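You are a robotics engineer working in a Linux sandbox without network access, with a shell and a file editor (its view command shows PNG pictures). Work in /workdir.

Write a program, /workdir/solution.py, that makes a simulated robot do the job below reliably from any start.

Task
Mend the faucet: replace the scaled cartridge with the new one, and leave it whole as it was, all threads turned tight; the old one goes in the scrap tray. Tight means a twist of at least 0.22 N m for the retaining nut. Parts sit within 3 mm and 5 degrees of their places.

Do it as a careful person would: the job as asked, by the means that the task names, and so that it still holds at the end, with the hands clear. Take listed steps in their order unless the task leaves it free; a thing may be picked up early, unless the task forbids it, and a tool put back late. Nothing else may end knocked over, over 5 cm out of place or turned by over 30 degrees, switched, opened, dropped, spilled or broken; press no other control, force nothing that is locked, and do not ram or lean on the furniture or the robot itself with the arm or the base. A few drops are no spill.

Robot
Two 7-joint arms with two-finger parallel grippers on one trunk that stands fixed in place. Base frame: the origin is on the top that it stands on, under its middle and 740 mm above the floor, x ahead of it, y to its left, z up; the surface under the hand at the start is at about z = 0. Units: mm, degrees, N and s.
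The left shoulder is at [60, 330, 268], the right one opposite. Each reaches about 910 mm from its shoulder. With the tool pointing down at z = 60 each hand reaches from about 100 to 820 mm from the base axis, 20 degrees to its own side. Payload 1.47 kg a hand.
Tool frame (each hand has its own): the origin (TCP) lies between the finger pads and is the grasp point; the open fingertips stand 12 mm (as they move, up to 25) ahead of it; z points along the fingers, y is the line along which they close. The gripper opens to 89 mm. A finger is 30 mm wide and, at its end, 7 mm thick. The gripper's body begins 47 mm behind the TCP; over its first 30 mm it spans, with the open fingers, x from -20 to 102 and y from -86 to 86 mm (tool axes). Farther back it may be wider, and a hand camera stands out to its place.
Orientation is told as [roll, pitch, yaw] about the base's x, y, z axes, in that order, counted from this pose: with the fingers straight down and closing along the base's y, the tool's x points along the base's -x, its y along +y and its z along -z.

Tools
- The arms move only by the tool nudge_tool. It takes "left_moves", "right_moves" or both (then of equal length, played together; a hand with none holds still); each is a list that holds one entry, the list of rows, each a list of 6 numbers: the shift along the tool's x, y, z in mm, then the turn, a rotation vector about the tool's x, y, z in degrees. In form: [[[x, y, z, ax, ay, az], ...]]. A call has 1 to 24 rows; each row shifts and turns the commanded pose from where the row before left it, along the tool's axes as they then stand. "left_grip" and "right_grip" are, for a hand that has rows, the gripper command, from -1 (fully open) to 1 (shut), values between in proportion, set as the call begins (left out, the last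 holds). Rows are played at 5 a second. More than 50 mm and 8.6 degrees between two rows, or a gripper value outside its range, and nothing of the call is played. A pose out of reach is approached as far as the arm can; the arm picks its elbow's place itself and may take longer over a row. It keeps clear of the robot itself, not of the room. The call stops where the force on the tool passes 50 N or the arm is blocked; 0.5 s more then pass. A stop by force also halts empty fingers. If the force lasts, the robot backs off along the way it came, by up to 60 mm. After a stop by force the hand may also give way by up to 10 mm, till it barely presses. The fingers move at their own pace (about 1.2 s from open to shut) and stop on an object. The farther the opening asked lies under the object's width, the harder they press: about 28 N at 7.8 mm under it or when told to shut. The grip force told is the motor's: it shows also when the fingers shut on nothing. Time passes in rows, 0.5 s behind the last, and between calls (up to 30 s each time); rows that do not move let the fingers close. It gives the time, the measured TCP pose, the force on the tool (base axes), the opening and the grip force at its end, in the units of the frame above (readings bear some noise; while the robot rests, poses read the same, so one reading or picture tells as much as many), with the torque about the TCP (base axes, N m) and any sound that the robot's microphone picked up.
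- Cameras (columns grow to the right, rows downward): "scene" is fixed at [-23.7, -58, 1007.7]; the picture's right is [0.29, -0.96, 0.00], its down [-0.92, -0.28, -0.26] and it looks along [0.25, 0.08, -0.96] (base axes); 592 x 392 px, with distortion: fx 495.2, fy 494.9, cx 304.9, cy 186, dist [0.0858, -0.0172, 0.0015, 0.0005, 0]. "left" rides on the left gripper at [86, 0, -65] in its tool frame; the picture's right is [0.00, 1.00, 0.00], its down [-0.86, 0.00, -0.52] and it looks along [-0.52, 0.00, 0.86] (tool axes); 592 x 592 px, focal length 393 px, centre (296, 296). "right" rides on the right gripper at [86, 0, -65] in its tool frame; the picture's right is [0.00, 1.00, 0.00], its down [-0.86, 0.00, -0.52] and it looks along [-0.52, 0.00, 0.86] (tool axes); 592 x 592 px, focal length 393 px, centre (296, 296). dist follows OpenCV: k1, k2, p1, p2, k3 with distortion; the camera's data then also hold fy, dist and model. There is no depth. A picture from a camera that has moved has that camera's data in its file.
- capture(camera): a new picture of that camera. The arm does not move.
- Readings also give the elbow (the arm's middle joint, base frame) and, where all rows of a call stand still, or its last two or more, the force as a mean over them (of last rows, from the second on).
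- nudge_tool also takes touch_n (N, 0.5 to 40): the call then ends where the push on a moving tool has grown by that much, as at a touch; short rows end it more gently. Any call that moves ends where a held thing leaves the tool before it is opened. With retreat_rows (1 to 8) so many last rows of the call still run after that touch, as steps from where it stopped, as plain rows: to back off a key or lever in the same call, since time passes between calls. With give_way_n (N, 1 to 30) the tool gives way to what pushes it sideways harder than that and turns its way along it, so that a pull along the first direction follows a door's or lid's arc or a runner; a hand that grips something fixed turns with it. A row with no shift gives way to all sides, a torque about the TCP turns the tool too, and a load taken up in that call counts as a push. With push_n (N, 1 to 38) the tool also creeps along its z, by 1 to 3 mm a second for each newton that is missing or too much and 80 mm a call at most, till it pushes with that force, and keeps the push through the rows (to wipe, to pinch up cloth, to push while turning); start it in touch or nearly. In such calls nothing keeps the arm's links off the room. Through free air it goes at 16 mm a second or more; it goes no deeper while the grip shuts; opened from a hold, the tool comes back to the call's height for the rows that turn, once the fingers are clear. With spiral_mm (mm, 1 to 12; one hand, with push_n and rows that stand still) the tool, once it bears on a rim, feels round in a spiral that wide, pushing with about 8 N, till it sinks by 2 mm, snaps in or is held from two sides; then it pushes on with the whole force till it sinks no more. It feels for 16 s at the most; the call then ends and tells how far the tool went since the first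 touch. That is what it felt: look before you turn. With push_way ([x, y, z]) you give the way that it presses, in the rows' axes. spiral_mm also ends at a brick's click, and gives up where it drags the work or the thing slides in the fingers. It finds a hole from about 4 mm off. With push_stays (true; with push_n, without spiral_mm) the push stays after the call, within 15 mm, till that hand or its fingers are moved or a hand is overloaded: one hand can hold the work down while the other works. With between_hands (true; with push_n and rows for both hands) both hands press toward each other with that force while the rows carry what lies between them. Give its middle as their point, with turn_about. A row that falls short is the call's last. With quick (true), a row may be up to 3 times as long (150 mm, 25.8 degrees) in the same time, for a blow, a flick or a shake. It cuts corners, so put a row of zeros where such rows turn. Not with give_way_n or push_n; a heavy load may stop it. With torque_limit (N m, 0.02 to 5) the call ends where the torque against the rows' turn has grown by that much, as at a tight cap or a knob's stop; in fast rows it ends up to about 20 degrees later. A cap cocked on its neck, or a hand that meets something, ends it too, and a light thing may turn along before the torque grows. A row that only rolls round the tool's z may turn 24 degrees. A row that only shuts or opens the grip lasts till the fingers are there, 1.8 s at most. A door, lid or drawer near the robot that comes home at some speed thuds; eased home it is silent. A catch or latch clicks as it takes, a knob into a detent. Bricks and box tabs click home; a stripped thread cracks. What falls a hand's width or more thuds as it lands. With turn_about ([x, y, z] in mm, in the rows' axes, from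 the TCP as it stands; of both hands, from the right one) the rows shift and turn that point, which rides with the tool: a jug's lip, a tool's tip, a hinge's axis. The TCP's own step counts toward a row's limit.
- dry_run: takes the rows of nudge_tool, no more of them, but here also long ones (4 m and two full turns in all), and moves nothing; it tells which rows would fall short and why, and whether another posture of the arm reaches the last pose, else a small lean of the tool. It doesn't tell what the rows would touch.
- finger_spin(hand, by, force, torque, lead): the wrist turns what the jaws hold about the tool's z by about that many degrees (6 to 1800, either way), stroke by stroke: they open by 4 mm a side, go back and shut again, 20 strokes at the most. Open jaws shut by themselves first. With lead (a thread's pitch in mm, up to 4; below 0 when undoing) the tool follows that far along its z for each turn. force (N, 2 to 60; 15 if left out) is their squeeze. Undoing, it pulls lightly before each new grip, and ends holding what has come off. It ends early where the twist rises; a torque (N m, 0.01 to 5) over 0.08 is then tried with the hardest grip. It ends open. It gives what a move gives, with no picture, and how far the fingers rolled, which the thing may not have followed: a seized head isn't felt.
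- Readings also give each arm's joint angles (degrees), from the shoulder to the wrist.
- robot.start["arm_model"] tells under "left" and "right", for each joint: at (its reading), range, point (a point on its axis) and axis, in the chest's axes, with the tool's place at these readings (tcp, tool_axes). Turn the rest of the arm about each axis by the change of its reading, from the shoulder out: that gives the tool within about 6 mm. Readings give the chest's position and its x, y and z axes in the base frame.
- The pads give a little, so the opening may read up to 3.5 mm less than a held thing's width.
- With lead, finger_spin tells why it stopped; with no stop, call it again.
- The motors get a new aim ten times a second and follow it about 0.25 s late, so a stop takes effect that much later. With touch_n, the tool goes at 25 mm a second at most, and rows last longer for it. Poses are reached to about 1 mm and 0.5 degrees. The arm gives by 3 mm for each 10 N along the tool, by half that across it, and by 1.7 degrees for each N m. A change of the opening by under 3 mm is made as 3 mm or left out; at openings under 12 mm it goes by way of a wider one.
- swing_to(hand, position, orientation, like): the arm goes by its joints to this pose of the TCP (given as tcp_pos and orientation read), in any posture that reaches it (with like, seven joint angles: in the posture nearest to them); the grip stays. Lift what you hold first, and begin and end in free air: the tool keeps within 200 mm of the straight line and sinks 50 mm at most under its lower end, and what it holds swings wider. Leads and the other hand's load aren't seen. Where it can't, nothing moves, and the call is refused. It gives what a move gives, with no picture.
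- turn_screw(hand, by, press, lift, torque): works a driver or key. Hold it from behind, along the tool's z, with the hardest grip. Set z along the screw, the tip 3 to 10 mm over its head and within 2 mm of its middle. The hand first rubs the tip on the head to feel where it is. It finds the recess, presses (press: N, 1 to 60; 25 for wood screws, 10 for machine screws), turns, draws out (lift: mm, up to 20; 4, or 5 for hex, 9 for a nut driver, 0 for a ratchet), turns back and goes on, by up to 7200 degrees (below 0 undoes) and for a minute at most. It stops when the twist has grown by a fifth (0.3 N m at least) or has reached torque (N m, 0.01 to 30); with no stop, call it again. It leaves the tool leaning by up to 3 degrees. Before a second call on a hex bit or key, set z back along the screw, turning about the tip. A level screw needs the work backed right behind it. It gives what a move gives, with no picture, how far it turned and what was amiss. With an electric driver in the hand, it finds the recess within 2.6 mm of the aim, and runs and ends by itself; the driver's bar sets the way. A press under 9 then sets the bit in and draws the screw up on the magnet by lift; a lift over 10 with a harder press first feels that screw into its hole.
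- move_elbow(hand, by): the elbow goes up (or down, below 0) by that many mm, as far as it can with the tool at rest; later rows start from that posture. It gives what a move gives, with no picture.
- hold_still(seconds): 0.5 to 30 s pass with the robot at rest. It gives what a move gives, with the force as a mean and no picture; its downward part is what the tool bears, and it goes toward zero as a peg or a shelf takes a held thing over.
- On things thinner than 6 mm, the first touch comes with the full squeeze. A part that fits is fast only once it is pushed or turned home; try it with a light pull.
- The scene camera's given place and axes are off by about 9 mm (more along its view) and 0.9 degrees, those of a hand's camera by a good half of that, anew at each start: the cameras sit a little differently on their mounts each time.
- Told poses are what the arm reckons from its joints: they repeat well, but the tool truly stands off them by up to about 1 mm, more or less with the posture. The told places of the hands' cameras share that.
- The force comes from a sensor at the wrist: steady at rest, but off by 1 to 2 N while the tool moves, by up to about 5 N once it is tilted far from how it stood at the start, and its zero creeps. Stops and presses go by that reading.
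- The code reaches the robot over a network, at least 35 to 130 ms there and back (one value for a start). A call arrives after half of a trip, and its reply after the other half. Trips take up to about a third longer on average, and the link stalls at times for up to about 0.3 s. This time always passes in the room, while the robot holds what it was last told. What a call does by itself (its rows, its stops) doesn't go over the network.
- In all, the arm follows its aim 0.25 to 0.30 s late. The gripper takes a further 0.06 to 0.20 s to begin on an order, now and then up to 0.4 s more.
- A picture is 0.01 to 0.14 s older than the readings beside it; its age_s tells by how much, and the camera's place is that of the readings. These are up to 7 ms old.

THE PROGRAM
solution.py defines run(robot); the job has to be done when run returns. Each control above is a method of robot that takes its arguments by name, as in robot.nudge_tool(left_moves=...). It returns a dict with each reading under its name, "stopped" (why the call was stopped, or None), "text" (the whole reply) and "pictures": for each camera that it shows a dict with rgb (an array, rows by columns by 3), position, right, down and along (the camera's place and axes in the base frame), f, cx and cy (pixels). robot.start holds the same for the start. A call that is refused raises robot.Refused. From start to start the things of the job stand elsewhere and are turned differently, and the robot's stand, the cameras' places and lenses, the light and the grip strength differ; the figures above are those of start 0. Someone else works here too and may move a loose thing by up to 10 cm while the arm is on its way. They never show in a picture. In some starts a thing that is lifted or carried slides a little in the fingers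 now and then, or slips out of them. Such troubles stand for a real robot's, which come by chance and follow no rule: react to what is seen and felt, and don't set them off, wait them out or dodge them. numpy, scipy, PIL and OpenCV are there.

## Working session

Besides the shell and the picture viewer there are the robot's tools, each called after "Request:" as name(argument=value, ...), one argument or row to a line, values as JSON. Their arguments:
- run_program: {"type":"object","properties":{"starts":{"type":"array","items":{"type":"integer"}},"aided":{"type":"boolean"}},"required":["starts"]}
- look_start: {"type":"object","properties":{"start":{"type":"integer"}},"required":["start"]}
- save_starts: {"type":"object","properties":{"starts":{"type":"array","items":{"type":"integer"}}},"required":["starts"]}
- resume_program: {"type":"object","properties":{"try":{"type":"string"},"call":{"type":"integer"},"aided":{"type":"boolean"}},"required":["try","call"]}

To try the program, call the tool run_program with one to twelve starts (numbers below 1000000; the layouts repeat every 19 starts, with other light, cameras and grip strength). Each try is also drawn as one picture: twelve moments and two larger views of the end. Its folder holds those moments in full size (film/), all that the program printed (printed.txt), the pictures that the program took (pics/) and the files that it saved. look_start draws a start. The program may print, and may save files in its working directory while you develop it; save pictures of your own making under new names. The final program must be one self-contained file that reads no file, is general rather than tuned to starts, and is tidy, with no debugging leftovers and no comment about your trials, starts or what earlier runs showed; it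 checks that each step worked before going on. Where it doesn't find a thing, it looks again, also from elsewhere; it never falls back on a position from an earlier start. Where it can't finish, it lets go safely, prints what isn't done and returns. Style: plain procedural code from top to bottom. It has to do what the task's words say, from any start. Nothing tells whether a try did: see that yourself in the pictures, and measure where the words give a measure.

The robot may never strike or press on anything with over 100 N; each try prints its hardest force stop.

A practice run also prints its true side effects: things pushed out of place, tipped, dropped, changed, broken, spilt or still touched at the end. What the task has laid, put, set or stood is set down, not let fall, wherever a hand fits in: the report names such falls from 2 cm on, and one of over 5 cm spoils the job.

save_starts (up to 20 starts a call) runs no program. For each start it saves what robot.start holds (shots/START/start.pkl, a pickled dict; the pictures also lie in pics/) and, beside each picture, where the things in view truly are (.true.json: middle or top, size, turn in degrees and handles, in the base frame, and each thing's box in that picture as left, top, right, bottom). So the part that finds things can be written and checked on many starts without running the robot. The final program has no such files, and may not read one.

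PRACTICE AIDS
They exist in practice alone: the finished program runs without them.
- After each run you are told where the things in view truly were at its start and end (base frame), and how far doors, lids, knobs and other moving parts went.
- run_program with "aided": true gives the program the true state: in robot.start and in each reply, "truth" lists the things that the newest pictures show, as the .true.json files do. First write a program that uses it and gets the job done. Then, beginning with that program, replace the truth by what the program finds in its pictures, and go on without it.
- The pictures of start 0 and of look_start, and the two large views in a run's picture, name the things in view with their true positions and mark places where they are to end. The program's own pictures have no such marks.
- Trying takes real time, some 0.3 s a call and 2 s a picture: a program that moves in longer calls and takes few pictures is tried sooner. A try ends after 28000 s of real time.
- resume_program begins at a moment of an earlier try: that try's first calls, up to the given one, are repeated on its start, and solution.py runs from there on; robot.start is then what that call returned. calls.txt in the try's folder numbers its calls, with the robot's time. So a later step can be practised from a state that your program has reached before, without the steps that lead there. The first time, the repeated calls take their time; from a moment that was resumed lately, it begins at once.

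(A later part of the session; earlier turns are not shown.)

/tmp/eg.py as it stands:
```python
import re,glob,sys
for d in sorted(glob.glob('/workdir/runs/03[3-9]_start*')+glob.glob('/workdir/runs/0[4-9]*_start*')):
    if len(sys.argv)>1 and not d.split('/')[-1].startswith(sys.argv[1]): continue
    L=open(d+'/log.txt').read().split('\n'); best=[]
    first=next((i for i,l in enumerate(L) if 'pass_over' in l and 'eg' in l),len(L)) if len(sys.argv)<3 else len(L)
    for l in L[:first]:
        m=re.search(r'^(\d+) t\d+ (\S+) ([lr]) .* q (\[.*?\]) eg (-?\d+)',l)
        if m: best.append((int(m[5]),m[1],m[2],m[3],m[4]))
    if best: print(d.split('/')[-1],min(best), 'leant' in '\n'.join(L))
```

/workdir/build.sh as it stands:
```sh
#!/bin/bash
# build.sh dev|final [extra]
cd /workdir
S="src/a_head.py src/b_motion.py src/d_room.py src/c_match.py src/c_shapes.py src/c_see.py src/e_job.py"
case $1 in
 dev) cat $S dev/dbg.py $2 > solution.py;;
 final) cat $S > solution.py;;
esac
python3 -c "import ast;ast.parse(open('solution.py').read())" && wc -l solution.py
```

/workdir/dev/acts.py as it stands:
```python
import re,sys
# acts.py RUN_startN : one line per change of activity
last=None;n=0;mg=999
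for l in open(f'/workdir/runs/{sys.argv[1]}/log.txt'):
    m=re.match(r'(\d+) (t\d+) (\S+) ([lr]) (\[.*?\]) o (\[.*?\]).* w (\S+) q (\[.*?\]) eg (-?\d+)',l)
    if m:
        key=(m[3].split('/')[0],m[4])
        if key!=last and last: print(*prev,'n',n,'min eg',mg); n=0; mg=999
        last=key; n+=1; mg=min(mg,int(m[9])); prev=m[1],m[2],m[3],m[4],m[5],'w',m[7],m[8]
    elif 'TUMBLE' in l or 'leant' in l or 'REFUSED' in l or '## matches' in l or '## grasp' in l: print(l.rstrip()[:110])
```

Request:
run_program(
  starts=[154,18,7,12],
  aided=true,
)

```text
start 154: the program ran to its end; ended at 430 s after 331 calls; force stops 0; side effects: none; picture: runs/042_start154/film.png
truly, at the start (base frame, mm): cartridge middle [202.0, 329.0, 37.0], turned 22.0 degrees; dome cover middle [285.0, 210.0, 97.0], turned -115.0 degrees; faucet lever middle [271.0, 180.0, 119.0], turned -115.0 degrees; leaflet middle [499.0, 65.0, 133.0], turned -144.0 degrees
truly, at the end (base frame, mm): cartridge middle [202.0, 329.0, 37.0], turned 22.0 degrees; dome cover middle [285.0, 210.0, 97.0], turned -115.0 degrees; faucet lever middle [271.0, 180.0, 119.0], turned -115.0 degrees; faucet scrap top [68.0, 135.0, 4.0], turned -158.0 degrees
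left {'left': array([-3.12e+01, -1.47e+01, -4.00e-01,  6.39e+01, -1.00e-01,  1.31e+02,
        6.02e+01]), 'right': array([ 41.5, -15.1,   0.4,  64.4,  -0.2, 130.7, -60. ])}
lever 1 0 ['ok 1.2']
lever 1 180 ['ok 1.2']
lever 2 0 ['ok 1.1']
lever 2 180 ['ok 0.6']
lever 3 0 ['ok 1.2']
lever 3 180 ['ok 0.8']
dome 1 0 ['ok 1.3']
dome 2 0 ['ok 2.4']
dome 2 180 ['ok 0.8']
nut 1 0 ['ok 0.7']
nut 2 0 ['ok 0.8']
nut 2 180 ['ok 0.7']
new cartridge 1 0 ['ok 0.5']
new cartridge 1 180 ['ok 1.1']

start 18: the program ran to its end; ended at 420 s after 327 calls; force stops 0; side effects: none; picture: runs/042_start18/film.png
truly, at the start (base frame, mm): cartridge middle [85.0, 23.0, 37.0], turned -175.0 degrees; dome cover middle [253.0, 0.0, 97.0], turned -70.0 degrees; faucet lever middle [264.0, -32.0, 119.0], turned -70.0 degrees; faucet scrap top [267.0, -197.0, 4.0], turned -106.0 degrees; scrap tray middle [267.0, -197.0, 13.0], turned -106.0 degrees; leaflet middle [537.0, -70.0, 133.0], turned -99.0 degrees
truly, at the end (base frame, mm): cartridge middle [85.0, 23.0, 37.0], turned -175.0 degrees; dome cover middle [253.0, 0.0, 97.0], turned -70.0 degrees; faucet lever middle [264.0, -32.0, 119.0], turned -70.0 degrees; faucet scrap top [267.0, -197.0, 4.0], turned -106.0 degrees
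right {'left': array([ 48.6, -14.9,   0. ,  64.2,  -0.2, 130.8, -59.9]), 'right': array([ 22.7, -14.8,  -0.5,  64.1,   0. , 130.9, -59.8])}
lever 1 0 ['ok 0.5']
lever 1 180 ['ok 0.6']
lever 2 0 ['ok 0.9']
lever 2 180 ['ok 0.3']
lever 3 0 ['ok 0.5']
lever 3 180 ['ok 0.5']
dome 1 0 ['ok 0.3']
dome 2 0 ['ok 1.8']
dome 2 180 ['ok 0.8']
nut 1 0 ['ok 0.9']
nut 2 0 ['ok 0.5']
nut 2 180 ['ok 1.2']
new cartridge 1 0 ['ok 0.9']
new cartridge 1 180 ['ok 0.5']

start 7: the program ran to its end; ended at 463 s after 333 calls; force stops 0; side effects: none; picture: runs/042_start7/film.png
truly, at the start (base frame, mm): cartridge middle [96.0, -53.0, 37.0], turned 73.0 degrees; dome cover middle [214.0, -139.0, 97.0], turned -25.0 degrees; faucet lever middle [245.0, -153.0, 119.0], turned -25.0 degrees; faucet scrap top [377.0, -358.0, 4.0], turned -30.0 degrees; leaflet middle [443.0, -47.0, 133.0], turned -61.0 degrees; scrap tray middle [377.0, -358.0, 13.0], turned -30.0 degrees
truly, at the end (base frame, mm): cartridge middle [96.0, -53.0, 37.0], turned 73.0 degrees; dome cover middle [214.0, -139.0, 97.0], turned -25.0 degrees; faucet lever middle [245.0, -153.0, 119.0], turned -25.0 degrees; faucet scrap top [377.0, -358.0, 4.0], turned -30.0 degrees
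right {'left': array([ 53.7, -15. ,   2.1,  64.2,   0.8, 130.8, -60.9]), 'right': array([-30. , -14.9,   0.6,  64.3,   0.2, 130.8,  59.8])}
lever 1 0 ['ok 0.6']
lever 1 180 ['ok 0.7']
lever 2 0 ['ok 1.0']
lever 2 180 ['ok 1.2']
lever 3 0 ['ok 0.7']
lever 3 180 ['ok 0.4']
dome 1 0 ['ok 1.7']
dome 2 0 ['ok 2.5']
dome 2 180 ['ok 1.3']
nut 1 0 ['ok 0.2']
nut 2 0 ['ok 0.2']
nut 2 180 ['ok 0.8']
new cartridge 1 0 ['ok 0.8']
new cartridge 1 180 ['ok 0.4']

start 12: the program ran to its end; ended at 420 s after 326 calls; force stops 0; side effects: none; picture: runs/042_start12/film.png
truly, at the start (base frame, mm): cartridge middle [234.0, 259.0, 37.0], turned 58.0 degrees; dome cover middle [203.0, 100.0, 97.0], turned -70.0 degrees; faucet lever middle [214.0, 68.0, 119.0], turned -70.0 degrees; faucet scrap top [222.0, -186.0, 4.0], turned -121.0 degrees; leaflet middle [552.0, 48.0, 133.0], turned -86.0 degrees; scrap tray middle [222.0, -186.0, 13.0], turned -121.0 degrees
truly, at the end (base frame, mm): cartridge middle [234.0, 259.0, 37.0], turned 58.0 degrees; dome cover middle [203.0, 100.0, 97.0], turned -70.0 degrees; faucet lever middle [214.0, 68.0, 119.0], turned -70.0 degrees; faucet scrap top [222.0, -186.0, 4.0], turned -121.0 degrees
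left {'left': array([ 5.700e+00, -1.510e+01, -4.000e-01,  6.430e+01, -1.000e-01,
        1.307e+02, -6.010e+01]), 'right': array([ 35.9, -15. ,   0.8,  64.3,   0.2, 130.7, -60.5])}
lever 1 0 ['ok 0.5']
lever 1 180 ['ok 0.7']
lever 2 0 ['ok 0.7']
lever 2 180 ['ok 0.5']
lever 3 0 ['ok 0.6']
lever 3 180 ['ok 1.2']
dome 1 0 ['ok 0.6']
dome 2 0 ['ok 2.4']
dome 2 180 ['ok 0.3']
nut 1 0 ['ok 0.9']
nut 2 0 ['ok 1.2']
nut 2 180 ['ok 0.8']
new cartridge 1 0 ['ok 0.4']
new cartridge 1 180 ['ok 0.2']
```

```bash
cd /workdir; ./build.sh dev; cp -r src dev/bak/src_042
```

```text
1661 solution.py
```

Request:
run_program(
  starts=[171,172,173,174,175,176,177,178,179,180],
  aided=true,
)

```text
start 171: the program ran to its end; ended at 838 s after 606 calls; force stops 0; side effects: none; picture: runs/043_start171/film.png
truly, at the start (base frame, mm): cartridge middle [229.0, 243.0, 37.0], turned -45.0 degrees; dome cover middle [203.0, 0.0, 97.0], turned -70.0 degrees; faucet lever middle [214.0, -32.0, 119.0], turned -70.0 degrees; faucet scrap top [253.0, -255.0, 4.0], turned -70.0 degrees; leaflet middle [531.0, 85.0, 133.0], turned -87.0 degrees; scrap tray middle [253.0, -255.0, 13.0], turned -70.0 degrees
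truly, at the end (base frame, mm): dome cover middle [203.0, 0.0, 97.0], turned -69.0 degrees; faucet lever middle [214.0, -32.0, 119.0], turned -71.0 degrees; scaled cartridge middle [254.0, -254.0, 41.0], turned -80.0 degrees; faucet scrap top [253.0, -255.0, 4.0], turned -70.0 degrees
Beginning anew: the lever slipped from the fingers.
Beginning anew: the left arm is held up on its way.
The nut is turned with 0.42 N m.
The faucet is mended.

start 172: the program ran to its end; ended at 563 s after 374 calls; force stops 0; side effects: none; picture: runs/043_start172/film.png
truly, at the start (base frame, mm): cartridge middle [18.0, 143.0, 37.0], turned 105.0 degrees; dome cover middle [203.0, 100.0, 97.0], turned -70.0 degrees; faucet lever middle [214.0, 68.0, 119.0], turned -70.0 degrees; faucet scrap top [216.0, -139.0, 4.0], turned -115.0 degrees; leaflet middle [501.0, 62.0, 133.0], turned -100.0 degrees; scrap tray middle [216.0, -139.0, 13.0], turned -115.0 degrees
truly, at the end (base frame, mm): dome cover middle [203.0, 100.0, 97.0], turned -70.0 degrees; faucet lever middle [214.0, 68.0, 119.0], turned -70.0 degrees; scaled cartridge middle [215.0, -138.0, 41.0], turned -80.0 degrees; faucet scrap top [216.0, -139.0, 4.0], turned -115.0 degrees
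The nut is turned with 0.46 N m.
The faucet is mended.

start 173: the program ran to its end; ended at 678 s after 432 calls; force stops 0; side effects: none; picture: runs/043_start173/film.png
truly, at the start (base frame, mm): cartridge middle [202.0, 329.0, 37.0], turned 22.0 degrees; dome cover middle [285.0, 210.0, 97.0], turned -115.0 degrees; faucet lever middle [271.0, 180.0, 119.0], turned -115.0 degrees; leaflet middle [499.0, 65.0, 133.0], turned -144.0 degrees
truly, at the end (base frame, mm): dome cover middle [285.0, 210.0, 97.0], turned -112.0 degrees; faucet lever middle [271.0, 180.0, 119.0], turned -114.0 degrees
The nut is turned with 0.38 N m.
The faucet is mended.

start 174: the program ran to its end; ended at 601 s after 392 calls; force stops 0; side effects: none; picture: runs/043_start174/film.png
truly, at the start (base frame, mm): cartridge middle [83.0, -133.0, 37.0], turned -65.0 degrees; dome cover middle [285.0, -210.0, 97.0], turned -25.0 degrees; faucet lever middle [315.0, -224.0, 119.0], turned -25.0 degrees; faucet scrap top [372.0, -443.0, 4.0], turned -9.0 degrees; scrap tray middle [372.0, -443.0, 13.0], turned -9.0 degrees; leaflet middle [605.0, -35.0, 133.0], turned -41.0 degrees
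truly, at the end (base frame, mm): cartridge middle [284.0, -209.0, 83.0], turned -25.0 degrees; dome cover middle [285.0, -210.0, 97.0], turned -25.0 degrees; faucet lever middle [315.0, -224.0, 119.0], turned -25.0 degrees; scaled cartridge middle [373.0, -439.0, 41.0], turned -110.0 degrees; faucet scrap top [372.0, -443.0, 4.0], turned -9.0 degrees
The nut is turned with 0.46 N m.
The faucet is mended.

start 175: the program ran to its end; ended at 574 s after 381 calls; force stops 0; side effects: none; picture: runs/043_start175/film.png
truly, at the start (base frame, mm): cartridge middle [147.0, 125.0, 37.0], turned 109.0 degrees; dome cover middle [253.0, -150.0, 97.0], turned -70.0 degrees; faucet lever middle [264.0, -181.0, 119.0], turned -70.0 degrees; leaflet middle [472.0, -172.0, 133.0], turned -86.0 degrees; scrap tray middle [191.0, -440.0, 13.0], turned -106.0 degrees
truly, at the end (base frame, mm): cartridge middle [253.0, -149.0, 83.0], turned -70.0 degrees; dome cover middle [253.0, -150.0, 97.0], turned -70.0 degrees; faucet lever middle [265.0, -181.0, 119.0], turned -70.0 degrees; scaled cartridge middle [202.0, -476.0, 41.0], turned 140.0 degrees; faucet scrap top [191.0, -440.0, 4.0], turned -106.0 degrees
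The nut is turned with 0.36 N m.
The faucet is mended.

start 176: the program ran to its end; ended at 600 s after 394 calls; force stops 0; side effects: none; picture: runs/043_start176/film.png
truly, at the start (base frame, mm): cartridge middle [213.0, 253.0, 37.0], turned 46.0 degrees; dome cover middle [203.0, 100.0, 97.0], turned -70.0 degrees; faucet lever middle [214.0, 69.0, 119.0], turned -70.0 degrees; faucet scrap top [138.0, -85.0, 4.0], turned -93.0 degrees; leaflet middle [505.0, 179.0, 133.0], turned -101.0 degrees
truly, at the end (base frame, mm): dome cover middle [203.0, 100.0, 97.0], turned -69.0 degrees; faucet lever middle [214.0, 68.0, 119.0], turned -71.0 degrees; scaled cartridge middle [140.0, -84.0, 41.0], turned -170.0 degrees; faucet scrap top [138.0, -85.0, 4.0], turned -93.0 degrees
The nut is turned with 0.47 N m.
The faucet is mended.

start 177: the program ran to its end; ended at 635 s after 431 calls; force stops 0; side effects: none; picture: runs/043_start177/film.png
truly, at the start (base frame, mm): cartridge middle [121.0, -156.0, 37.0], turned 85.0 degrees; dome cover middle [285.0, -210.0, 97.0], turned -25.0 degrees; faucet lever middle [315.0, -224.0, 119.0], turned -25.0 degrees; faucet scrap top [355.0, -416.0, 4.0], turned -39.0 degrees; leaflet middle [492.0, 16.0, 133.0], turned -57.0 degrees; scrap tray middle [355.0, -416.0, 13.0], turned -39.0 degrees
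truly, at the end (base frame, mm): cartridge middle [284.0, -209.0, 83.0], turned -24.0 degrees; dome cover middle [285.0, -210.0, 97.0], turned -25.0 degrees; faucet lever middle [315.0, -224.0, 119.0], turned -25.0 degrees; scaled cartridge middle [357.0, -416.0, 41.0], turned -110.0 degrees; faucet scrap top [356.0, -416.0, 4.0], turned -39.0 degrees
The nut is turned with 0.38 N m.
The faucet is mended.

start 178: the program ran to its end; ended at 687 s after 455 calls; force stops 0; side effects: none; picture: runs/043_start178/film.png
truly, at the start (base frame, mm): cartridge middle [96.0, -53.0, 37.0], turned 73.0 degrees; dome cover middle [214.0, -139.0, 97.0], turned -25.0 degrees; faucet lever middle [245.0, -153.0, 119.0], turned -25.0 degrees; faucet scrap top [377.0, -358.0, 4.0], turned -30.0 degrees; leaflet middle [443.0, -47.0, 133.0], turned -61.0 degrees; scrap tray middle [377.0, -358.0, 13.0], turned -30.0 degrees
truly, at the end (base frame, mm): cartridge middle [213.0, -138.0, 83.0], turned -25.0 degrees; retaining nut middle [214.0, -139.0, 91.0], turned 90.0 degrees; dome cover middle [214.0, -139.0, 97.0], turned -25.0 degrees; faucet lever middle [245.0, -154.0, 119.0], turned -25.0 degrees; scaled cartridge middle [378.0, -356.0, 41.0], turned -90.0 degrees; faucet scrap top [377.0, -358.0, 4.0], turned -30.0 degrees
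The nut is turned with 0.39 N m.
The faucet is mended.

start 179: the program ran to its end; ended at 635 s after 426 calls; force stops 0; side effects: none; picture: runs/043_start179/film.png
truly, at the start (base frame, mm): cartridge middle [42.0, 103.0, 37.0], turned 54.0 degrees; dome cover middle [214.0, -139.0, 97.0], turned -25.0 degrees; faucet lever middle [245.0, -153.0, 119.0], turned -25.0 degrees; faucet scrap top [353.0, -282.0, 4.0], turned -10.0 degrees; leaflet middle [363.0, 20.0, 133.0], turned -42.0 degrees; scrap tray middle [353.0, -282.0, 13.0], turned -10.0 degrees
truly, at the end (base frame, mm): cartridge middle [213.0, -139.0, 83.0], turned -26.0 degrees; dome cover middle [214.0, -139.0, 97.0], turned -25.0 degrees; faucet lever middle [245.0, -153.0, 119.0], turned -25.0 degrees; scaled cartridge middle [356.0, -280.0, 41.0], turned -90.0 degrees; faucet scrap top [353.0, -282.0, 4.0], turned -10.0 degrees
The nut is turned with 0.39 N m.
The faucet is mended.

start 180: the program ran to its end; ended at 925 s after 540 calls; force stops 0; side effects: none; picture: runs/043_start180/film.png
truly, at the start (base frame, mm): cartridge middle [160.0, -72.0, 37.0], turned 158.0 degrees; dome cover middle [285.0, -210.0, 97.0], turned -25.0 degrees; faucet lever middle [315.0, -224.0, 119.0], turned -25.0 degrees; faucet scrap top [387.0, -368.0, 4.0], turned -51.0 degrees; leaflet middle [540.0, -91.0, 133.0], turned -48.0 degrees; scrap tray middle [387.0, -368.0, 13.0], turned -51.0 degrees
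truly, at the end (base frame, mm): cartridge middle [284.0, -209.0, 83.0], turned -25.0 degrees; dome cover middle [285.0, -210.0, 97.0], turned -25.0 degrees; faucet lever middle [315.0, -224.0, 119.0], turned -26.0 degrees; scaled cartridge middle [388.0, -366.0, 41.0], turned -90.0 degrees; faucet scrap top [387.0, -368.0, 4.0], turned -51.0 degrees
The nut is turned with 0.38 N m.
Beginning anew: the lever slipped from the fingers.
The faucet is mended.
```

```bash
cd /workdir; python3 dev/summ.py 043; python3 /tmp/eg.py 043 x; python3 dev/acts.py 043_start171 | cut -c1-150 | sed -n 1,60p; grep -n -B3 -A3 "out of reach\|blocked" runs/043_start171/log.txt | cut -c1-220 | head -50
```

```text
171 0 L:lever *po *th DROP OOR OOR OOR dr58 OOR OOR OOR OOR dr52 DROP OOR OOR UNSEEN UNSEEN L:lever st29 L:dome *po st26 L:nut st36 L:old st87 L:new in129 L:nut in120 pr127 L:dome in115 *sn pr132 L:lever in134 *sn pr156
172 1 L:lever *po st27 L:dome *po st26 L:nut st37 L:old st86 L:new in128 L:nut in120 pr126 L:dome in115 *sn pr130 L:lever in134 *sn pr155
173 2 L:lever *po st28 *po L:dome st26 L:nut st37 L:old st86 nokey L:new st64 nokey L:new in127 L:nut in120 pr126 L:dome in113 *sn pr131 !L:lever L:lever in134 *sn pr156
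174 3 R:lever *po st27 R:dome *po st25 R:nut st37 R:old st86 R:new in128 R:nut in120 pr127 R:dome in118 *sn pr131 R:lever in134 *sn pr156
175 4 R:lever *po st27 *po R:dome st26 R:nut st37 R:old st86 nokey R:new in128 R:nut in121 pr127 R:dome in115 *sn pr131 R:lever in135 *sn pr156
176 5 L:lever *po st27 *po L:dome st26 L:nut st36 L:old st87 nokey L:new in128 L:nut in120 pr127 L:dome in116 *sn pr131 L:lever in134 *sn pr156
177 6 R:lever *po st28 *po R:dome st26 R:nut st37 R:old st86 nokey R:new in128 R:nut in120 pr127 R:dome in116 *sn pr130 R:lever in135 *sn pr156
178 7 R:lever *po st27 *po R:dome st27 R:nut st37 R:old st86 OOR nokey R:new st65 R:new in128 !R:nut R:nut in120 pr127 R:dome in114 *sn pr129 R:lever in134 *sn pr156
179 8 R:lever *po st27 *po R:dome st27 R:nut st36 R:old st86 OOR OOR OOR OOR nokey nokey R:new in128 R:nut in120 pr127 R:dome in115 *sn pr129 R:lever in134 *sn pr156
180 9 R:lever *po st28 *po R:dome st26 R:nut st37 R:old st86 nokey R:new in128 R:nut in121 pr127 R:dome in115 *sn pr131 R:lever in135 *sn pr156 R:lever *po st27 R:lever DROP dr52 DROP R:lever st27 R:lever in135 *sn pr156
043_start171 (503, '367', 'into_tray/stand/bear_down', 'l', '[54, 39, 21, 88, -17, 55, 2]') False
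043_start172 (524, '165', 'into_tray/stand/bear_down', 'l', '[40, 18, 32, 121, -14, 43, 2]') False
043_start173 (263, '210', 'choose_grip/retire/travel', 'r', '[51, -28, 0, 111, 1, 95, -45]') False
043_start174 (660, '346', 'grasp/ease_to/glide', 'r', '[34, 5, 0, 150, 0, 23, -4]') False
043_start175 (512, '68', 'stand/release/set_jaws', 'r', '[9, 16, 46, 141, -25, 29, 37]') False
043_start176 (393, '372', 'grasp/ease_to/glide', 'l', '[175, -48, -111, 123, -60, 53, 40]') False
043_start177 (645, '409', 'grasp/ease_to/glide', 'r', '[146, -36, -91, 155, -61, 42, 28]') False
043_start178 (233, '209', 'choose_grip/retire/travel', 'l', '[62, -30, -2, 116, -1, 94, -28]') False
043_start179 (619, '194', 'search/views_round/travel', 'r', '[61, 14, 17, 102, 18, 85, -136]') False
043_start180 (619, '426', 'search/views_round/travel', 'r', '[-75, -49, 24, 155, 19, 71, 70]') False
3 t5 survey/overview/retire r [283.5, -197.1, 599.7] w 88.7 [30, -15, 0, 64, 0, 130, -60] n 3 min eg 999
16 t21 survey/overview/retire l [283.3, 196.6, 599.8] w 88.7 [30, -15, 0, 64, 0, 130, 60] n 7 min eg 999
25 t32 survey/overview/travel r [259.7, -110.8, 449.9] w 88.7 [-32, -69, 41, 110, 21, 102, 47] n 4 min eg 999
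37 t53 centre_on_faucet/travel l [205.0, 0.0, 184.4] w 88.7 [64, -18, 1, 142, 0, 55, -105] n 4 min eg 636
41 t58 hover_over/choose_grip/retire r [283.7, -196.9, 599.5] w 88.7 [30, -15, 0, 64, 0, 130, 60] n 3 min eg 634
45 t64 take/grasp/settle l [203.0, 0.2, 172.8] w 62.9 [49, -17, 16, 144, 6, 53, -9] n 2 min eg 656
46 t66 grasp/ease_to/glide l [202.7, -0.0, 133.9] w 62.9 [49, -13, 17, 147, 6, 45, -8] n 1 min eg 642
   ## grasp True [('lever', [203.2, -0.6], 290, 107.0, 0)]   cpu 0.0
49 t71 take/lift l [202.8, -1.0, 163.5] w 41.5 [49, -16, 17, 144, 6, 51, -9] n 3 min eg 642
52 t82 set_aside/stand/travel l [144.3, -52.6, 142.2] w 0.0 [52, -8, 24, 140, 4, 47, -1] n 1 min eg 632
   ## matches lever 3 [(0.46, [51, -60], 350, 0, 0)] cpu 24.4
65 t97 search/views_round/travel l [128.3, -57.0, 220.6] w 88.7 [74, -13, -2, 133, 16, 61, -100] n 4 min eg 607
68 t125 choose_grip/retire/travel l [259.8, 109.7, 450.8] w 88.7 [54, -29, -4, 107, -2, 102, -57] n 1 min eg 672
71 t128 hover_over/choose_grip/retire l [283.3, 196.9, 600.4] w 88.7 [31, -14, 0, 64, 0, 130, -60] n 3 min eg 629
84 t141 take/drag l [50.4, -57.4, 66.3] w 1.9 [50, 17, 38, 127, -4, 58, 22] n 4 min eg 562
89 t148 retire l [283.7, 197.1, 600.1] w 1.9 [29, -14, 1, 64, 0, 130, 20] n 4 min eg 639
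120 t165 take/drag l [42.0, -99.8, 98.6] w 1.9 [125, 17, -29, 119, -3, 62, -32] n 6 min eg 593
   ## matches lever 1 [(0.74, [50, -67], 348, 0, 0)] cpu 7.2
133 t172 search/views_round/travel l [11.9, -137.8, 209.8] w 88.7 [122, 1, -26, 118, 0, 60, -30] n 3 min eg 625
166 t184 choose_grip/retire/travel l [13.7, -136.6, 210.9] w 88.7 [122, 0, -26, 118, 0, 60, -30] n 2 min eg 625
172 t188 back_out/ease_to/glide l [-21.3, -155.6, 250.9] w 88.7 [123, 3, -24, 109, 1, 67, -27] n 1 min eg 636
178 t192 choose_grip/retire/travel l [260.1, 109.4, 450.8] w 88.7 [104, -38, -31, 105, -19, 107, -5] n 1 min eg 556
181 t196 hover_over/choose_grip/retire l [283.3, 196.8, 599.8] w 88.7 [29, -14, 0, 64, 0, 130, -30] n 3 min eg 556
192 t210 take/drag l [60.9, -111.5, 99.9] w 1.9 [49, 23, 41, 113, -9, 67, 24] n 5 min eg 536
   ## matches lever 3 [(0.44, [55, -100], 349, 0, 0)] cpu 21.5
214 t231 search/views_round/travel l [90.4, -79.3, 217.7] w 88.3 [128, -25, -52, 141, 12, 46, -80] n 6 min eg 524
218 t257 take/hover_over/travel l [92.1, -105.2, 69.6] w 62.3 [78, 20, -7, 120, 37, 63, -142] n 1 min eg 580
   ## matches lever 2 [(0.7, [55, -100], 349, 0, 0)] cpu 14.7
237 t272 search/views_round/travel l [114.3, -66.0, 210.1] w 88.7 [72, -12, 8, 132, 2, 59, 110] n 4 min eg 622
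248 t302 take/grasp/settle l [85.6, -106.3, 60.4] w 62.9 [70, 21, 2, 120, 34, 60, -140] n 4 min eg 566
249 t304 grasp/ease_to/glide l [64.1, -102.1, 28.7] w 62.9 [71, 24, 4, 123, 36, 55, -142] n 1 min eg 567
   ## grasp True [('lever', [55.3, -100.4], 350, 0.0, 0)]   cpu 0.0
251 t309 take/lift l [108.8, -110.0, 49.7] w 41.5 [69, 24, 0, 118, 33, 61, -142] n 2 min eg 558
258 t338 set_aside/stand/bear_down l [77.1, -151.0, 28.9] w 41.5 [71, 28, 4, 117, 40, 52, -135] n 5 min eg 560
259 t340 stand/release/set_jaws l [77.1, -151.0, 28.9] w 62.9 [71, 28, 4, 117, 41, 52, -135] n 1 min eg 560
260 t341 set_aside/stand/release l [106.2, -151.2, 69.2] w 62.9 [68, 24, 2, 115, 37, 59, -133] n 1 min eg 557
264 t346 take/grasp/settle l [202.6, -0.6, 152.3] w 66.7 [58, -15, 8, 145, 2, 49, -5] n 2 min eg 637
265 t348 grasp/ease_to/glide l [203.3, -1.2, 113.5] w 66.7 [57, -10, 9, 148, 1, 41, -4] n 1 min eg 624
   ## grasp True [('dome', [203.2, -0.6], 290, 88.0, 0)]   cpu 0.0
268 t353 take/lift l [202.3, -0.7, 162.4] w 45.3 [57, -16, 8, 144, 2, 51, -5] n 3 min eg 624
273 t370 set_aside/stand/bear_down l [247.9, 149.4, 25.5] w 45.3 [48, -11, -5, 171, -3, 20, -32] n 3 min eg 619
274 t372 stand/release/set_jaws l [247.7, 149.6, 25.5] w 66.7 [48, -11, -5, 171, -3, 20, -32] n 1 min eg 619
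275 t374 set_aside/stand/release l [247.0, 150.0, 73.4] w 66.7 [47, -25, -4, 169, -3, 35, -32] n 1 min eg 667
284 t380 take/grasp/settle l [203.3, -0.6, 153.5] w 52.7 [50, -15, 15, 145, 5, 49, 22] n 3 min eg 644
285 t382 grasp/ease_to/glide l [203.8, -0.1, 115.1] w 52.7 [50, -10, 16, 148, 4, 42, 23] n 1 min eg 632
   ## grasp True [('nut', [203.2, -0.6], 260, 80.0, 0)]   cpu 0.0
286 t384 take/grasp/set_jaws l [202.9, -0.9, 115.3] w 31.9 [50, -10, 16, 148, 4, 42, 23] n 1 min eg 632
290 t389 unscrew/regrip_nut/set_jaws l [203.6, -0.4, 115.3] w 31.9 [60, -10, 5, 148, 1, 42, -94] n 4 min eg 622
291 t389 take/lift/unscrew l [203.6, -0.4, 115.3] w 31.9 [60, -10, 5, 148, 1, 42, -94] n 1 min eg 623
293 t394 lift/unscrew/is_fast l [201.4, -1.0, 116.2] w 31.9 [44, -11, 22, 148, 7, 42, 81] n 2 min eg 639
294 t395 unscrew/is_fast/upward_force l [201.4, -1.0, 116.2] w 31.9 [44, -11, 22, 148, 7, 42, 81] n 1 min eg 639
295 t396 lift/unscrew/is_fast l [201.4, -1.1, 116.2] w 31.9 [44, -11, 22, 148, 7, 42, 81] n 1 min eg 639
299 t403 unscrew/regrip_nut/set_jaws l [203.6, -0.7, 116.9] w 31.9 [60, -10, 6, 148, 1, 42, -94] n 4 min eg 623
300 t404 take/lift/unscrew l [203.6, -0.7, 116.9] w 31.9 [60, -10, 6, 148, 1, 42, -94] n 1 min eg 623
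302 t408 lift/unscrew/is_fast l [201.3, -1.0, 117.7] w 31.9 [43, -12, 23, 148, 7, 42, 81] n 2 min eg 641
303 t409 unscrew/is_fast/upward_force l [201.3, -1.0, 117.7] w 31.9 [43, -12, 23, 148, 7, 42, 81] n 1 min eg 642
304 t410 lift/unscrew/is_fast l [201.3, -1.1, 117.7] w 31.9 [43, -12, 23, 148, 7, 42, 81] n 1 min eg 642
308 t416 unscrew/regrip_nut/set_jaws l [203.3, -0.4, 118.6] w 31.9 [60, -11, 6, 148, 1, 42, -94] n 4 min eg 625
309 t417 take/lift/unscrew l [203.3, -0.4, 118.6] w 31.9 [60, -11, 6, 148, 1, 42, -94] n 1 min eg 625
311 t422 lift/unscrew/is_fast l [201.8, -1.2, 119.5] w 31.9 [42, -12, 24, 148, 8, 42, 81] n 2 min eg 643
70-82    snap 14 sight [('cartridge', [229.0, 243.0], 0.0, -45.0, 0), ('dome cover', [203.0, 0.0], 88.0, -70.0, 0), ('faucet lever', [84.0, -65.0], 0.0, -10.0, 0)]
71-   ## sight True [('lever', [50.6, -59.6], 350, 0.0, 0)]   cpu 0.1
72-83 t140 take/drag l [50.3, -57.1, 65.9] o [-0.2, -20.0, 109.9] F [0.8, -0.5, 0.1] Tz 0.03 w 1.9 q [50, 17, 38, 127, -4, 58, 22] eg 562 
73:   >> left hand out of reach, approached as far as the arm can: row 4 (row 4: the arm would meet the robot's body; short by 6.0 mm and 0.0 degrees)
74-84 t141 take/drag l [50.4, -57.4, 66.3] o [-0.1, -19.9, 110.0] F [0.7, -0.6, 0.1] Tz 0.03 w 1.9 q [50, 17, 38, 127, -4, 58, 22] eg 562 
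75:   >> left hand out of reach, approached as far as the arm can: row 1 (row 1: the arm would meet the robot's body; short by 6.0 mm and 0.0 degrees)
76-86 t145 retire/travel l [261.1, 109.5, 449.6] o [0.0, -0.3, 153.6] F [0.3, -0.6, -0.1] Tz -0.01 w 1.9 q [28, -29, 11, 106, 5, 102, 13] eg 710 
77-87 t146 retire l [260.8, 109.2, 449.1] o [0.0, -0.3, 153.5] F [0.4, -0.6, -0.1] Tz -0.01 w 1.9 q [29, -29, 11, 106, 5, 102, 13] eg 710 
78-88 t147 retire l [283.5, 197.2, 599.4] o [0.0, 0.1, 170.6] F [0.9, -0.5, 0.2] Tz 0.0 w 1.9 q [21, -15, 5, 64, 1, 130, 19] eg 644 
--
101-115    dry take/drag left hand would fall short: row 2, 3 (row 2: the arm would meet the other arm; short by 9.0 mm and 0.0 degrees; no clear posture reaches the last pose
102-116    dry take/drag left hand would fall short: row 2, 3 (row 2: the arm would meet the other arm; short by 10.0 mm and 0.0 degrees; no clear posture reaches the last pos
103-118 t162 take/drag/bear_down l [52.8, -56.9, 57.7] o [-0.1, -19.9, 49.6] F [0.5, -0.2, -0.9] Tz 0.02 w 1.9 q [128, 15, -32, 130, -4, 52, -31] eg 668 {'push_n': 4}
104:   >> left hand out of reach, approached as far as the arm can: row 2 (row 2: the arm would meet the robot's body; short by 0.0 mm and 0.0 degrees)
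105-119 t163 take/drag l [52.6, -87.5, 52.5] o [0.0, -19.8, 49.5] F [-0.5, -0.1, 3.8] Tz 0.02 w 1.9 q [125, 20, -30, 124, -1, 54, -34] eg 679 {'push_n': 4}
106-120 t165 take/drag l [42.0, -99.8, 98.6] o [-0.1, -19.9, 49.5] F [0.9, -0.7, -0.2] Tz 0.05 w 1.9 q [125, 17, -29, 119, -3, 62, -32] eg 671 
107-123 t168 search/views_round/travel l [2.1, -138.0, 209.1] o [-0.1, 0.1, 45.1] F [0.3, -0.2, -0.1] Tz -0.01 w 88.7 q [123, 1, -26, 118, 0, 59, -38] eg 627 {'grip': -1.0}
--
111-129    dry ake/hover_over/search/views_round/travel left hand would fall short: row 5, 6, 7, 8, 9, 10, 11, 12, 13, 14, 15, 16 (row 5: the arm would meet the other arm; short by 0.0 mm and 7.0 degrees; a
112-130    dry ake/hover_over/search/views_round/travel left hand would fall short: row 2, 3, 4, 5, 6, 7, 8, 9, 10, 11, 12, 13, 14, 15 (row 2: the arm would meet the other arm; short by 8.0 mm and 1.0 degre
113-132 t170 search/views_round/travel l [11.3, -138.7, 208.8] o [-0.1, 0.1, 54.3] F [0.5, -0.1, 0.4] Tz -0.01 w 88.7 q [122, 1, -27, 118, 0, 59, -30] eg 625 {'grip': -1.0}
114:   >> left hand out of reach, approached as far as the arm can: row 3 (row 3: the arm would meet the other arm; short by 5.0 mm and 5.0 degrees)
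115-133 t172 search/views_round/travel l [11.9, -137.8, 209.8] o [-0.1, 0.1, 53.8] F [0.7, -0.4, 0.4] Tz 0.0 w 88.7 q [122, 1, -26, 118, 0, 60, -30] eg 626 {'grip': -1.0}
116:   >> left hand out of reach, approached as far as the arm can: row 2 (row 2: the arm would meet the other arm; short by 5.0 mm and 5.0 degrees)
117-134    dry e/hover_over/search/views_round/in_reach left hand would fall short: row 1, 2, 3, 4, 5, 6, 7, 8, 9, 10, 11, 12, 13 (row 1: the arm would meet the other arm; short by 7.0 mm and 7.0 degrees; a
118-135    dry e/hover_over/search/views_round/in_reach left hand would fall short: row 1, 2, 3, 4, 5, 6, 7, 8, 9, 10, 11, 12, 13, 14, 15 (row 1: the arm would meet the other arm; short by 84.0 mm and 6.0 d
119-136    dry e/hover_over/search/views_round/in_reach left hand would fall short: row 1, 2, 3, 4, 5, 6, 7, 8, 9, 10, 11, 12, 13, 14 (row 1: the arm would meet the other arm; short by 8.0 mm and 8.0 degree
--
148-163    dry ake/hover_over/choose_grip/retire/travel left hand would fall short: row 2, 3, 4, 5, 6, 7, 8, 9, 10, 11, 12 (row 2: the arm would meet the other arm; short by 39.0 mm and 3.0 degrees; another
149-164    dry ake/hover_over/choose_grip/retire/travel left hand would fall short: row 2, 3, 4, 5, 6, 7, 8, 9, 10, 11, 12 (row 2: the arm would meet the other arm; short by 39.0 mm and 3.0 degrees; another
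150-165 t183 choose_grip/retire/travel l [11.8, -138.0, 209.8] o [0.4, -0.2, 53.8] F [0.5, -0.2, 0.4] Tz 0.01 w 88.7 q [122, 1, -27, 118, 1, 60, -31] eg 626 
151:   >> left hand out of reach, approached as far as the arm can: row 4 (row 4: the arm would meet the other arm; short by 39.0 mm and 3.0 degrees)
152-166 t184 choose_grip/retire/travel l [13.7, -136.6, 210.9] o [-0.1, 0.1, 54.3] F [0.4, -0.3, 0.0] Tz 0.0 w 88.7 q [122, 0, -26, 118, 0, 60, -30] eg 625 
153:   >> left hand out of reach, approached as far as the arm can: row 4 (row 4: the arm would meet the other arm; short by 36.0 mm and 2.0 degrees)
154-167    dry e/hover_over/choose_grip/retire/back_out left hand would fall short: row 1, 2 (row 1: the arm would meet the other arm; short by 28.0 mm and 0.0 degrees; no clear posture reaches the last pos
155-168    dry e/hover_over/choose_grip/retire/back_out left hand would fall short: row 1, 2 (row 1: the arm would meet the other arm; short by 27.0 mm and 0.0 degrees; no clear posture reaches the last pos
156-169    dry e/hover_over/choose_grip/retire/back_out left hand would fall short: row 1, 2 (row 1: the arm would meet the other arm; short by 28.0 mm and 0.0 degrees; no clear posture reaches the last pos
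--
177-201    dry ake/hover_over/search/views_round/travel left hand would fall short: row 9, 10, 11, 12, 13, 14, 15, 16, 17, 18 (row 9: the arm would meet the other arm; short by 0.0 mm and 7.0 degrees; anoth
178-202    dry ake/hover_over/search/views_round/travel left hand would fall short: row 3, 4, 5, 6, 7, 8, 9, 10, 11, 12, 13, 14, 15 (row 3: the arm would meet the other arm; short by 17.0 mm and 2.0 degrees
179-204 t216 search/views_round/travel l [66.3, -152.4, 281.5] o [0.1, 0.1, 97.0] F [0.4, 0.3, -0.1] Tz 0.0 w 88.3 q [45, 1, 44, 107, 0, 72, 6] eg 613 {'grip': -1.0}
180:   >> left hand out of reach, approached as far as the arm can: row 6 (row 6: the arm would meet the other arm; short by 5.0 mm and 5.0 degrees)
181-205 t217 search/views_round/travel l [67.3, -152.7, 283.2] o [-0.1, 0.0, 96.6] F [0.3, -0.2, 0.2] Tz -0.01 w 88.3 q [45, 1, 44, 106, -1, 72, 6] eg 611 {'grip': -1.0}
182:   >> left hand out of reach, approached as far as the arm can: row 2 (row 2: the arm would meet the other arm; short by 5.0 mm and 4.0 degrees)
183-208 t221 search/views_round/travel l [115.8, -65.1, 209.7] o [-0.4, 0.2, -150.0] F [0.6, -0.4, 0.2] Tz 0.0 w 88.3 q [34, -17, 44, 132, 13, 61, 100] eg 679 {'grip': -1.0}
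184-209    snap 19 views_round [('cartridge', [229.0, 243.0], 0.0, -45.0, 0), ('dome cover', [203.0, 0.0], 88.0, -70.0, 0), ('faucet lever', [89.0, -106.0], 0.0, -10.0, 0), ('scaled cartridge', [203.0, 1.0], 46.0, -70.0,
185-213 t228 search/views_round/travel l [259.5, 110.6, 217.8] o [-0.1, 21.7, 119.4] F [0.4, -0.2, 0.3] Tz -0.02 w 88.3 q [54, -55, -10, 167, -4, 46, -11] eg 734 {'grip': -1.0}
--
192-   ## sight False [('lever', [55.0, -100.1], 350, 0.0, 0)]   cpu 0.2
193-224 t262 search/views_round/travel l [10.0, -131.3, 190.2] o [-0.1, 0.3, 31.9] F [-0.8, -0.2, 1.2] Tz 0.0 w 88.7 q [96, 1, 0, 122, 0, 56, -52] eg 622 {'grip': -1.0}
```

Request:
run_program(
  starts=[181,182,183,184,185,186,187,188,189],
  aided=true,
)

```text
start 181: the program ran to its end; ended at 592 s after 401 calls; force stops 0; side effects: none; picture: runs/044_start181/film.png
truly, at the start (base frame, mm): cartridge middle [235.0, -342.0, 37.0], turned -104.0 degrees; dome cover middle [285.0, -210.0, 97.0], turned -25.0 degrees; faucet lever middle [315.0, -224.0, 119.0], turned -25.0 degrees; faucet scrap top [425.0, -464.0, 4.0], turned -58.0 degrees; scrap tray middle [425.0, -464.0, 13.0], turned -58.0 degrees; leaflet middle [454.0, -28.0, 133.0], turned -37.0 degrees
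truly, at the end (base frame, mm): dome cover middle [285.0, -210.0, 97.0], turned -24.0 degrees; faucet lever middle [315.0, -224.0, 119.0], turned -25.0 degrees; scaled cartridge middle [424.0, -462.0, 41.0], turned -110.0 degrees; faucet scrap top [425.0, -464.0, 4.0], turned -58.0 degrees
The nut is turned with 0.39 N m.
The faucet is mended.

start 182: the program ran to its end; ended at 731 s after 494 calls; force stops 0; side effects: none; picture: runs/044_start182/film.png
truly, at the start (base frame, mm): cartridge middle [79.0, 70.0, 37.0], turned 79.0 degrees; dome cover middle [214.0, -139.0, 97.0], turned -25.0 degrees; faucet lever middle [245.0, -153.0, 119.0], turned -25.0 degrees; faucet scrap top [397.0, -349.0, 4.0], turned -18.0 degrees; leaflet middle [367.0, 31.0, 133.0], turned -44.0 degrees; scrap tray middle [397.0, -349.0, 13.0], turned -18.0 degrees
truly, at the end (base frame, mm): cartridge middle [214.0, -139.0, 83.0], turned -24.0 degrees; dome cover middle [214.0, -139.0, 97.0], turned -24.0 degrees; faucet lever middle [245.0, -152.0, 119.0], turned -23.0 degrees; scaled cartridge middle [397.0, -347.0, 41.0], turned -89.0 degrees; faucet scrap top [397.0, -349.0, 4.0], turned -18.0 degrees
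Beginning anew: the nut slipped from the fingers.
The nut is turned with 0.38 N m.
The faucet is mended.

start 183: the program ran to its end; ended at 614 s after 395 calls; force stops 0; side effects: none; picture: runs/044_start183/film.png
truly, at the start (base frame, mm): cartridge middle [234.0, 259.0, 37.0], turned 58.0 degrees; dome cover middle [203.0, 100.0, 97.0], turned -70.0 degrees; faucet lever middle [214.0, 68.0, 119.0], turned -70.0 degrees; faucet scrap top [222.0, -186.0, 4.0], turned -121.0 degrees; leaflet middle [552.0, 48.0, 133.0], turned -86.0 degrees
truly, at the end (base frame, mm): dome cover middle [203.0, 100.0, 97.0], turned -70.0 degrees; faucet lever middle [214.0, 68.0, 119.0], turned -71.0 degrees; scaled cartridge middle [221.0, -184.0, 41.0], turned -80.0 degrees; faucet scrap top [222.0, -186.0, 4.0], turned -121.0 degrees
The nut is turned with 0.45 N m.
The faucet is mended.

start 184: the program ran to its end; ended at 258 s after 175 calls; force stops 0; side effects: faucet worn was dropped, not set down; picture: runs/044_start184/film.png
truly, at the start (base frame, mm): cartridge middle [186.0, 151.0, 37.0], turned -98.0 degrees; dome cover middle [253.0, -50.0, 97.0], turned -70.0 degrees; faucet lever middle [264.0, -82.0, 119.0], turned -70.0 degrees; faucet scrap top [290.0, -281.0, 4.0], turned -76.0 degrees; leaflet middle [544.0, -121.0, 133.0], turned -75.0 degrees; scrap tray middle [290.0, -281.0, 13.0], turned -76.0 degrees
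truly, at the end (base frame, mm): cartridge middle [186.0, 151.0, 37.0], turned -98.0 degrees; retaining nut middle [334.0, -115.0, 17.0], turned -91.0 degrees; dome cover middle [135.0, 70.0, 9.0], turned -120.0 degrees; faucet lever middle [331.0, 101.0, 12.0], turned -60.0 degrees; scaled cartridge middle [370.0, -153.0, 19.0], turned 64.0 degrees; faucet scrap top [290.0, -281.0, 4.0], turned -76.0 degrees
Beginning anew: the nut slipped from the fingers.
Giving up: the nut can not be pinned down. Not done: unscrew the retaining nut; put the old cartridge into the tray; put the new cartridge in; screw the retaining nut tight; put the dome cover on; put the lever on

start 185: the program ran to its end; ended at 609 s after 410 calls; force stops 0; side effects: none; picture: runs/044_start185/film.png
truly, at the start (base frame, mm): cartridge middle [134.0, -95.0, 37.0], turned 156.0 degrees; dome cover middle [285.0, -210.0, 97.0], turned -25.0 degrees; faucet lever middle [315.0, -224.0, 119.0], turned -25.0 degrees; faucet scrap top [466.0, -390.0, 4.0], turned -68.0 degrees; leaflet middle [423.0, -35.0, 133.0], turned -38.0 degrees; scrap tray middle [466.0, -390.0, 13.0], turned -68.0 degrees
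truly, at the end (base frame, mm): cartridge middle [284.0, -209.0, 83.0], turned -25.0 degrees; dome cover middle [285.0, -210.0, 97.0], turned -25.0 degrees; faucet lever middle [315.0, -224.0, 119.0], turned -25.0 degrees; scaled cartridge middle [464.0, -390.0, 41.0], turned -1.0 degrees; faucet scrap top [466.0, -390.0, 4.0], turned -68.0 degrees
The nut is turned with 0.39 N m.
The faucet is mended.

start 186: the program ran to its end; ended at 661 s after 429 calls; force stops 0; side effects: none; picture: runs/044_start186/film.png
truly, at the start (base frame, mm): cartridge middle [95.0, 72.0, 37.0], turned -107.0 degrees; dome cover middle [214.0, -139.0, 97.0], turned -25.0 degrees; faucet lever middle [245.0, -153.0, 119.0], turned -25.0 degrees; faucet scrap top [333.0, -399.0, 4.0], turned -58.0 degrees; leaflet middle [379.0, 9.0, 133.0], turned -45.0 degrees; scrap tray middle [333.0, -399.0, 13.0], turned -58.0 degrees
truly, at the end (base frame, mm): cartridge middle [213.0, -139.0, 83.0], turned -26.0 degrees; dome cover middle [214.0, -139.0, 97.0], turned -25.0 degrees; faucet lever middle [245.0, -153.0, 119.0], turned -25.0 degrees; scaled cartridge middle [333.0, -396.0, 41.0], turned -110.0 degrees; faucet scrap top [333.0, -399.0, 4.0], turned -58.0 degrees
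The nut is turned with 0.39 N m.
The faucet is mended.

start 187: the program ran to its end; ended at 589 s after 397 calls; force stops 0; side effects: none; picture: runs/044_start187/film.png
truly, at the start (base frame, mm): cartridge middle [256.0, 271.0, 37.0], turned -66.0 degrees; dome cover middle [253.0, 0.0, 97.0], turned -70.0 degrees; faucet lever middle [264.0, -31.0, 119.0], turned -70.0 degrees; faucet scrap top [261.0, -284.0, 4.0], turned -77.0 degrees; leaflet middle [577.0, 42.0, 133.0], turned -78.0 degrees; scrap tray middle [261.0, -284.0, 13.0], turned -77.0 degrees
truly, at the end (base frame, mm): dome cover middle [253.0, 0.0, 97.0], turned -69.0 degrees; faucet lever middle [264.0, -32.0, 119.0], turned -70.0 degrees; scaled cartridge middle [260.0, -283.0, 41.0], turned -80.0 degrees; faucet scrap top [261.0, -285.0, 4.0], turned -77.0 degrees
The nut is turned with 0.49 N m.
The faucet is mended.

start 188: the program ran to its end; ended at 627 s after 414 calls; force stops 0; side effects: none; picture: runs/044_start188/film.png
truly, at the start (base frame, mm): cartridge middle [162.0, -2.0, 37.0], turned -174.0 degrees; dome cover middle [214.0, -139.0, 97.0], turned -25.0 degrees; faucet lever middle [245.0, -153.0, 119.0], turned -25.0 degrees; faucet scrap top [344.0, -264.0, 4.0], turned -37.0 degrees; leaflet middle [471.0, -52.0, 133.0], turned -37.0 degrees
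truly, at the end (base frame, mm): cartridge middle [213.0, -138.0, 83.0], turned -25.0 degrees; dome cover middle [214.0, -139.0, 97.0], turned -25.0 degrees; faucet lever middle [245.0, -154.0, 119.0], turned -25.0 degrees; scaled cartridge middle [345.0, -263.0, 41.0], turned -130.0 degrees; faucet scrap top [344.0, -264.0, 4.0], turned -37.0 degrees
The nut is turned with 0.38 N m.
The faucet is mended.

start 189: the program ran to its end; ended at 637 s after 408 calls; force stops 0; side effects: none; picture: runs/044_start189/film.png
truly, at the start (base frame, mm): cartridge middle [85.0, 23.0, 37.0], turned -175.0 degrees; dome cover middle [253.0, 0.0, 97.0], turned -70.0 degrees; faucet lever middle [264.0, -32.0, 119.0], turned -70.0 degrees; faucet scrap top [267.0, -197.0, 4.0], turned -106.0 degrees; leaflet middle [537.0, -70.0, 133.0], turned -99.0 degrees; scrap tray middle [267.0, -197.0, 13.0], turned -106.0 degrees
truly, at the end (base frame, mm): dome cover middle [253.0, 0.0, 97.0], turned -70.0 degrees; faucet lever middle [264.0, -32.0, 119.0], turned -70.0 degrees; scaled cartridge middle [268.0, -195.0, 41.0], turned -60.0 degrees; faucet scrap top [267.0, -197.0, 4.0], turned -106.0 degrees
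The nut is turned with 0.37 N m.
The faucet is mended.
```

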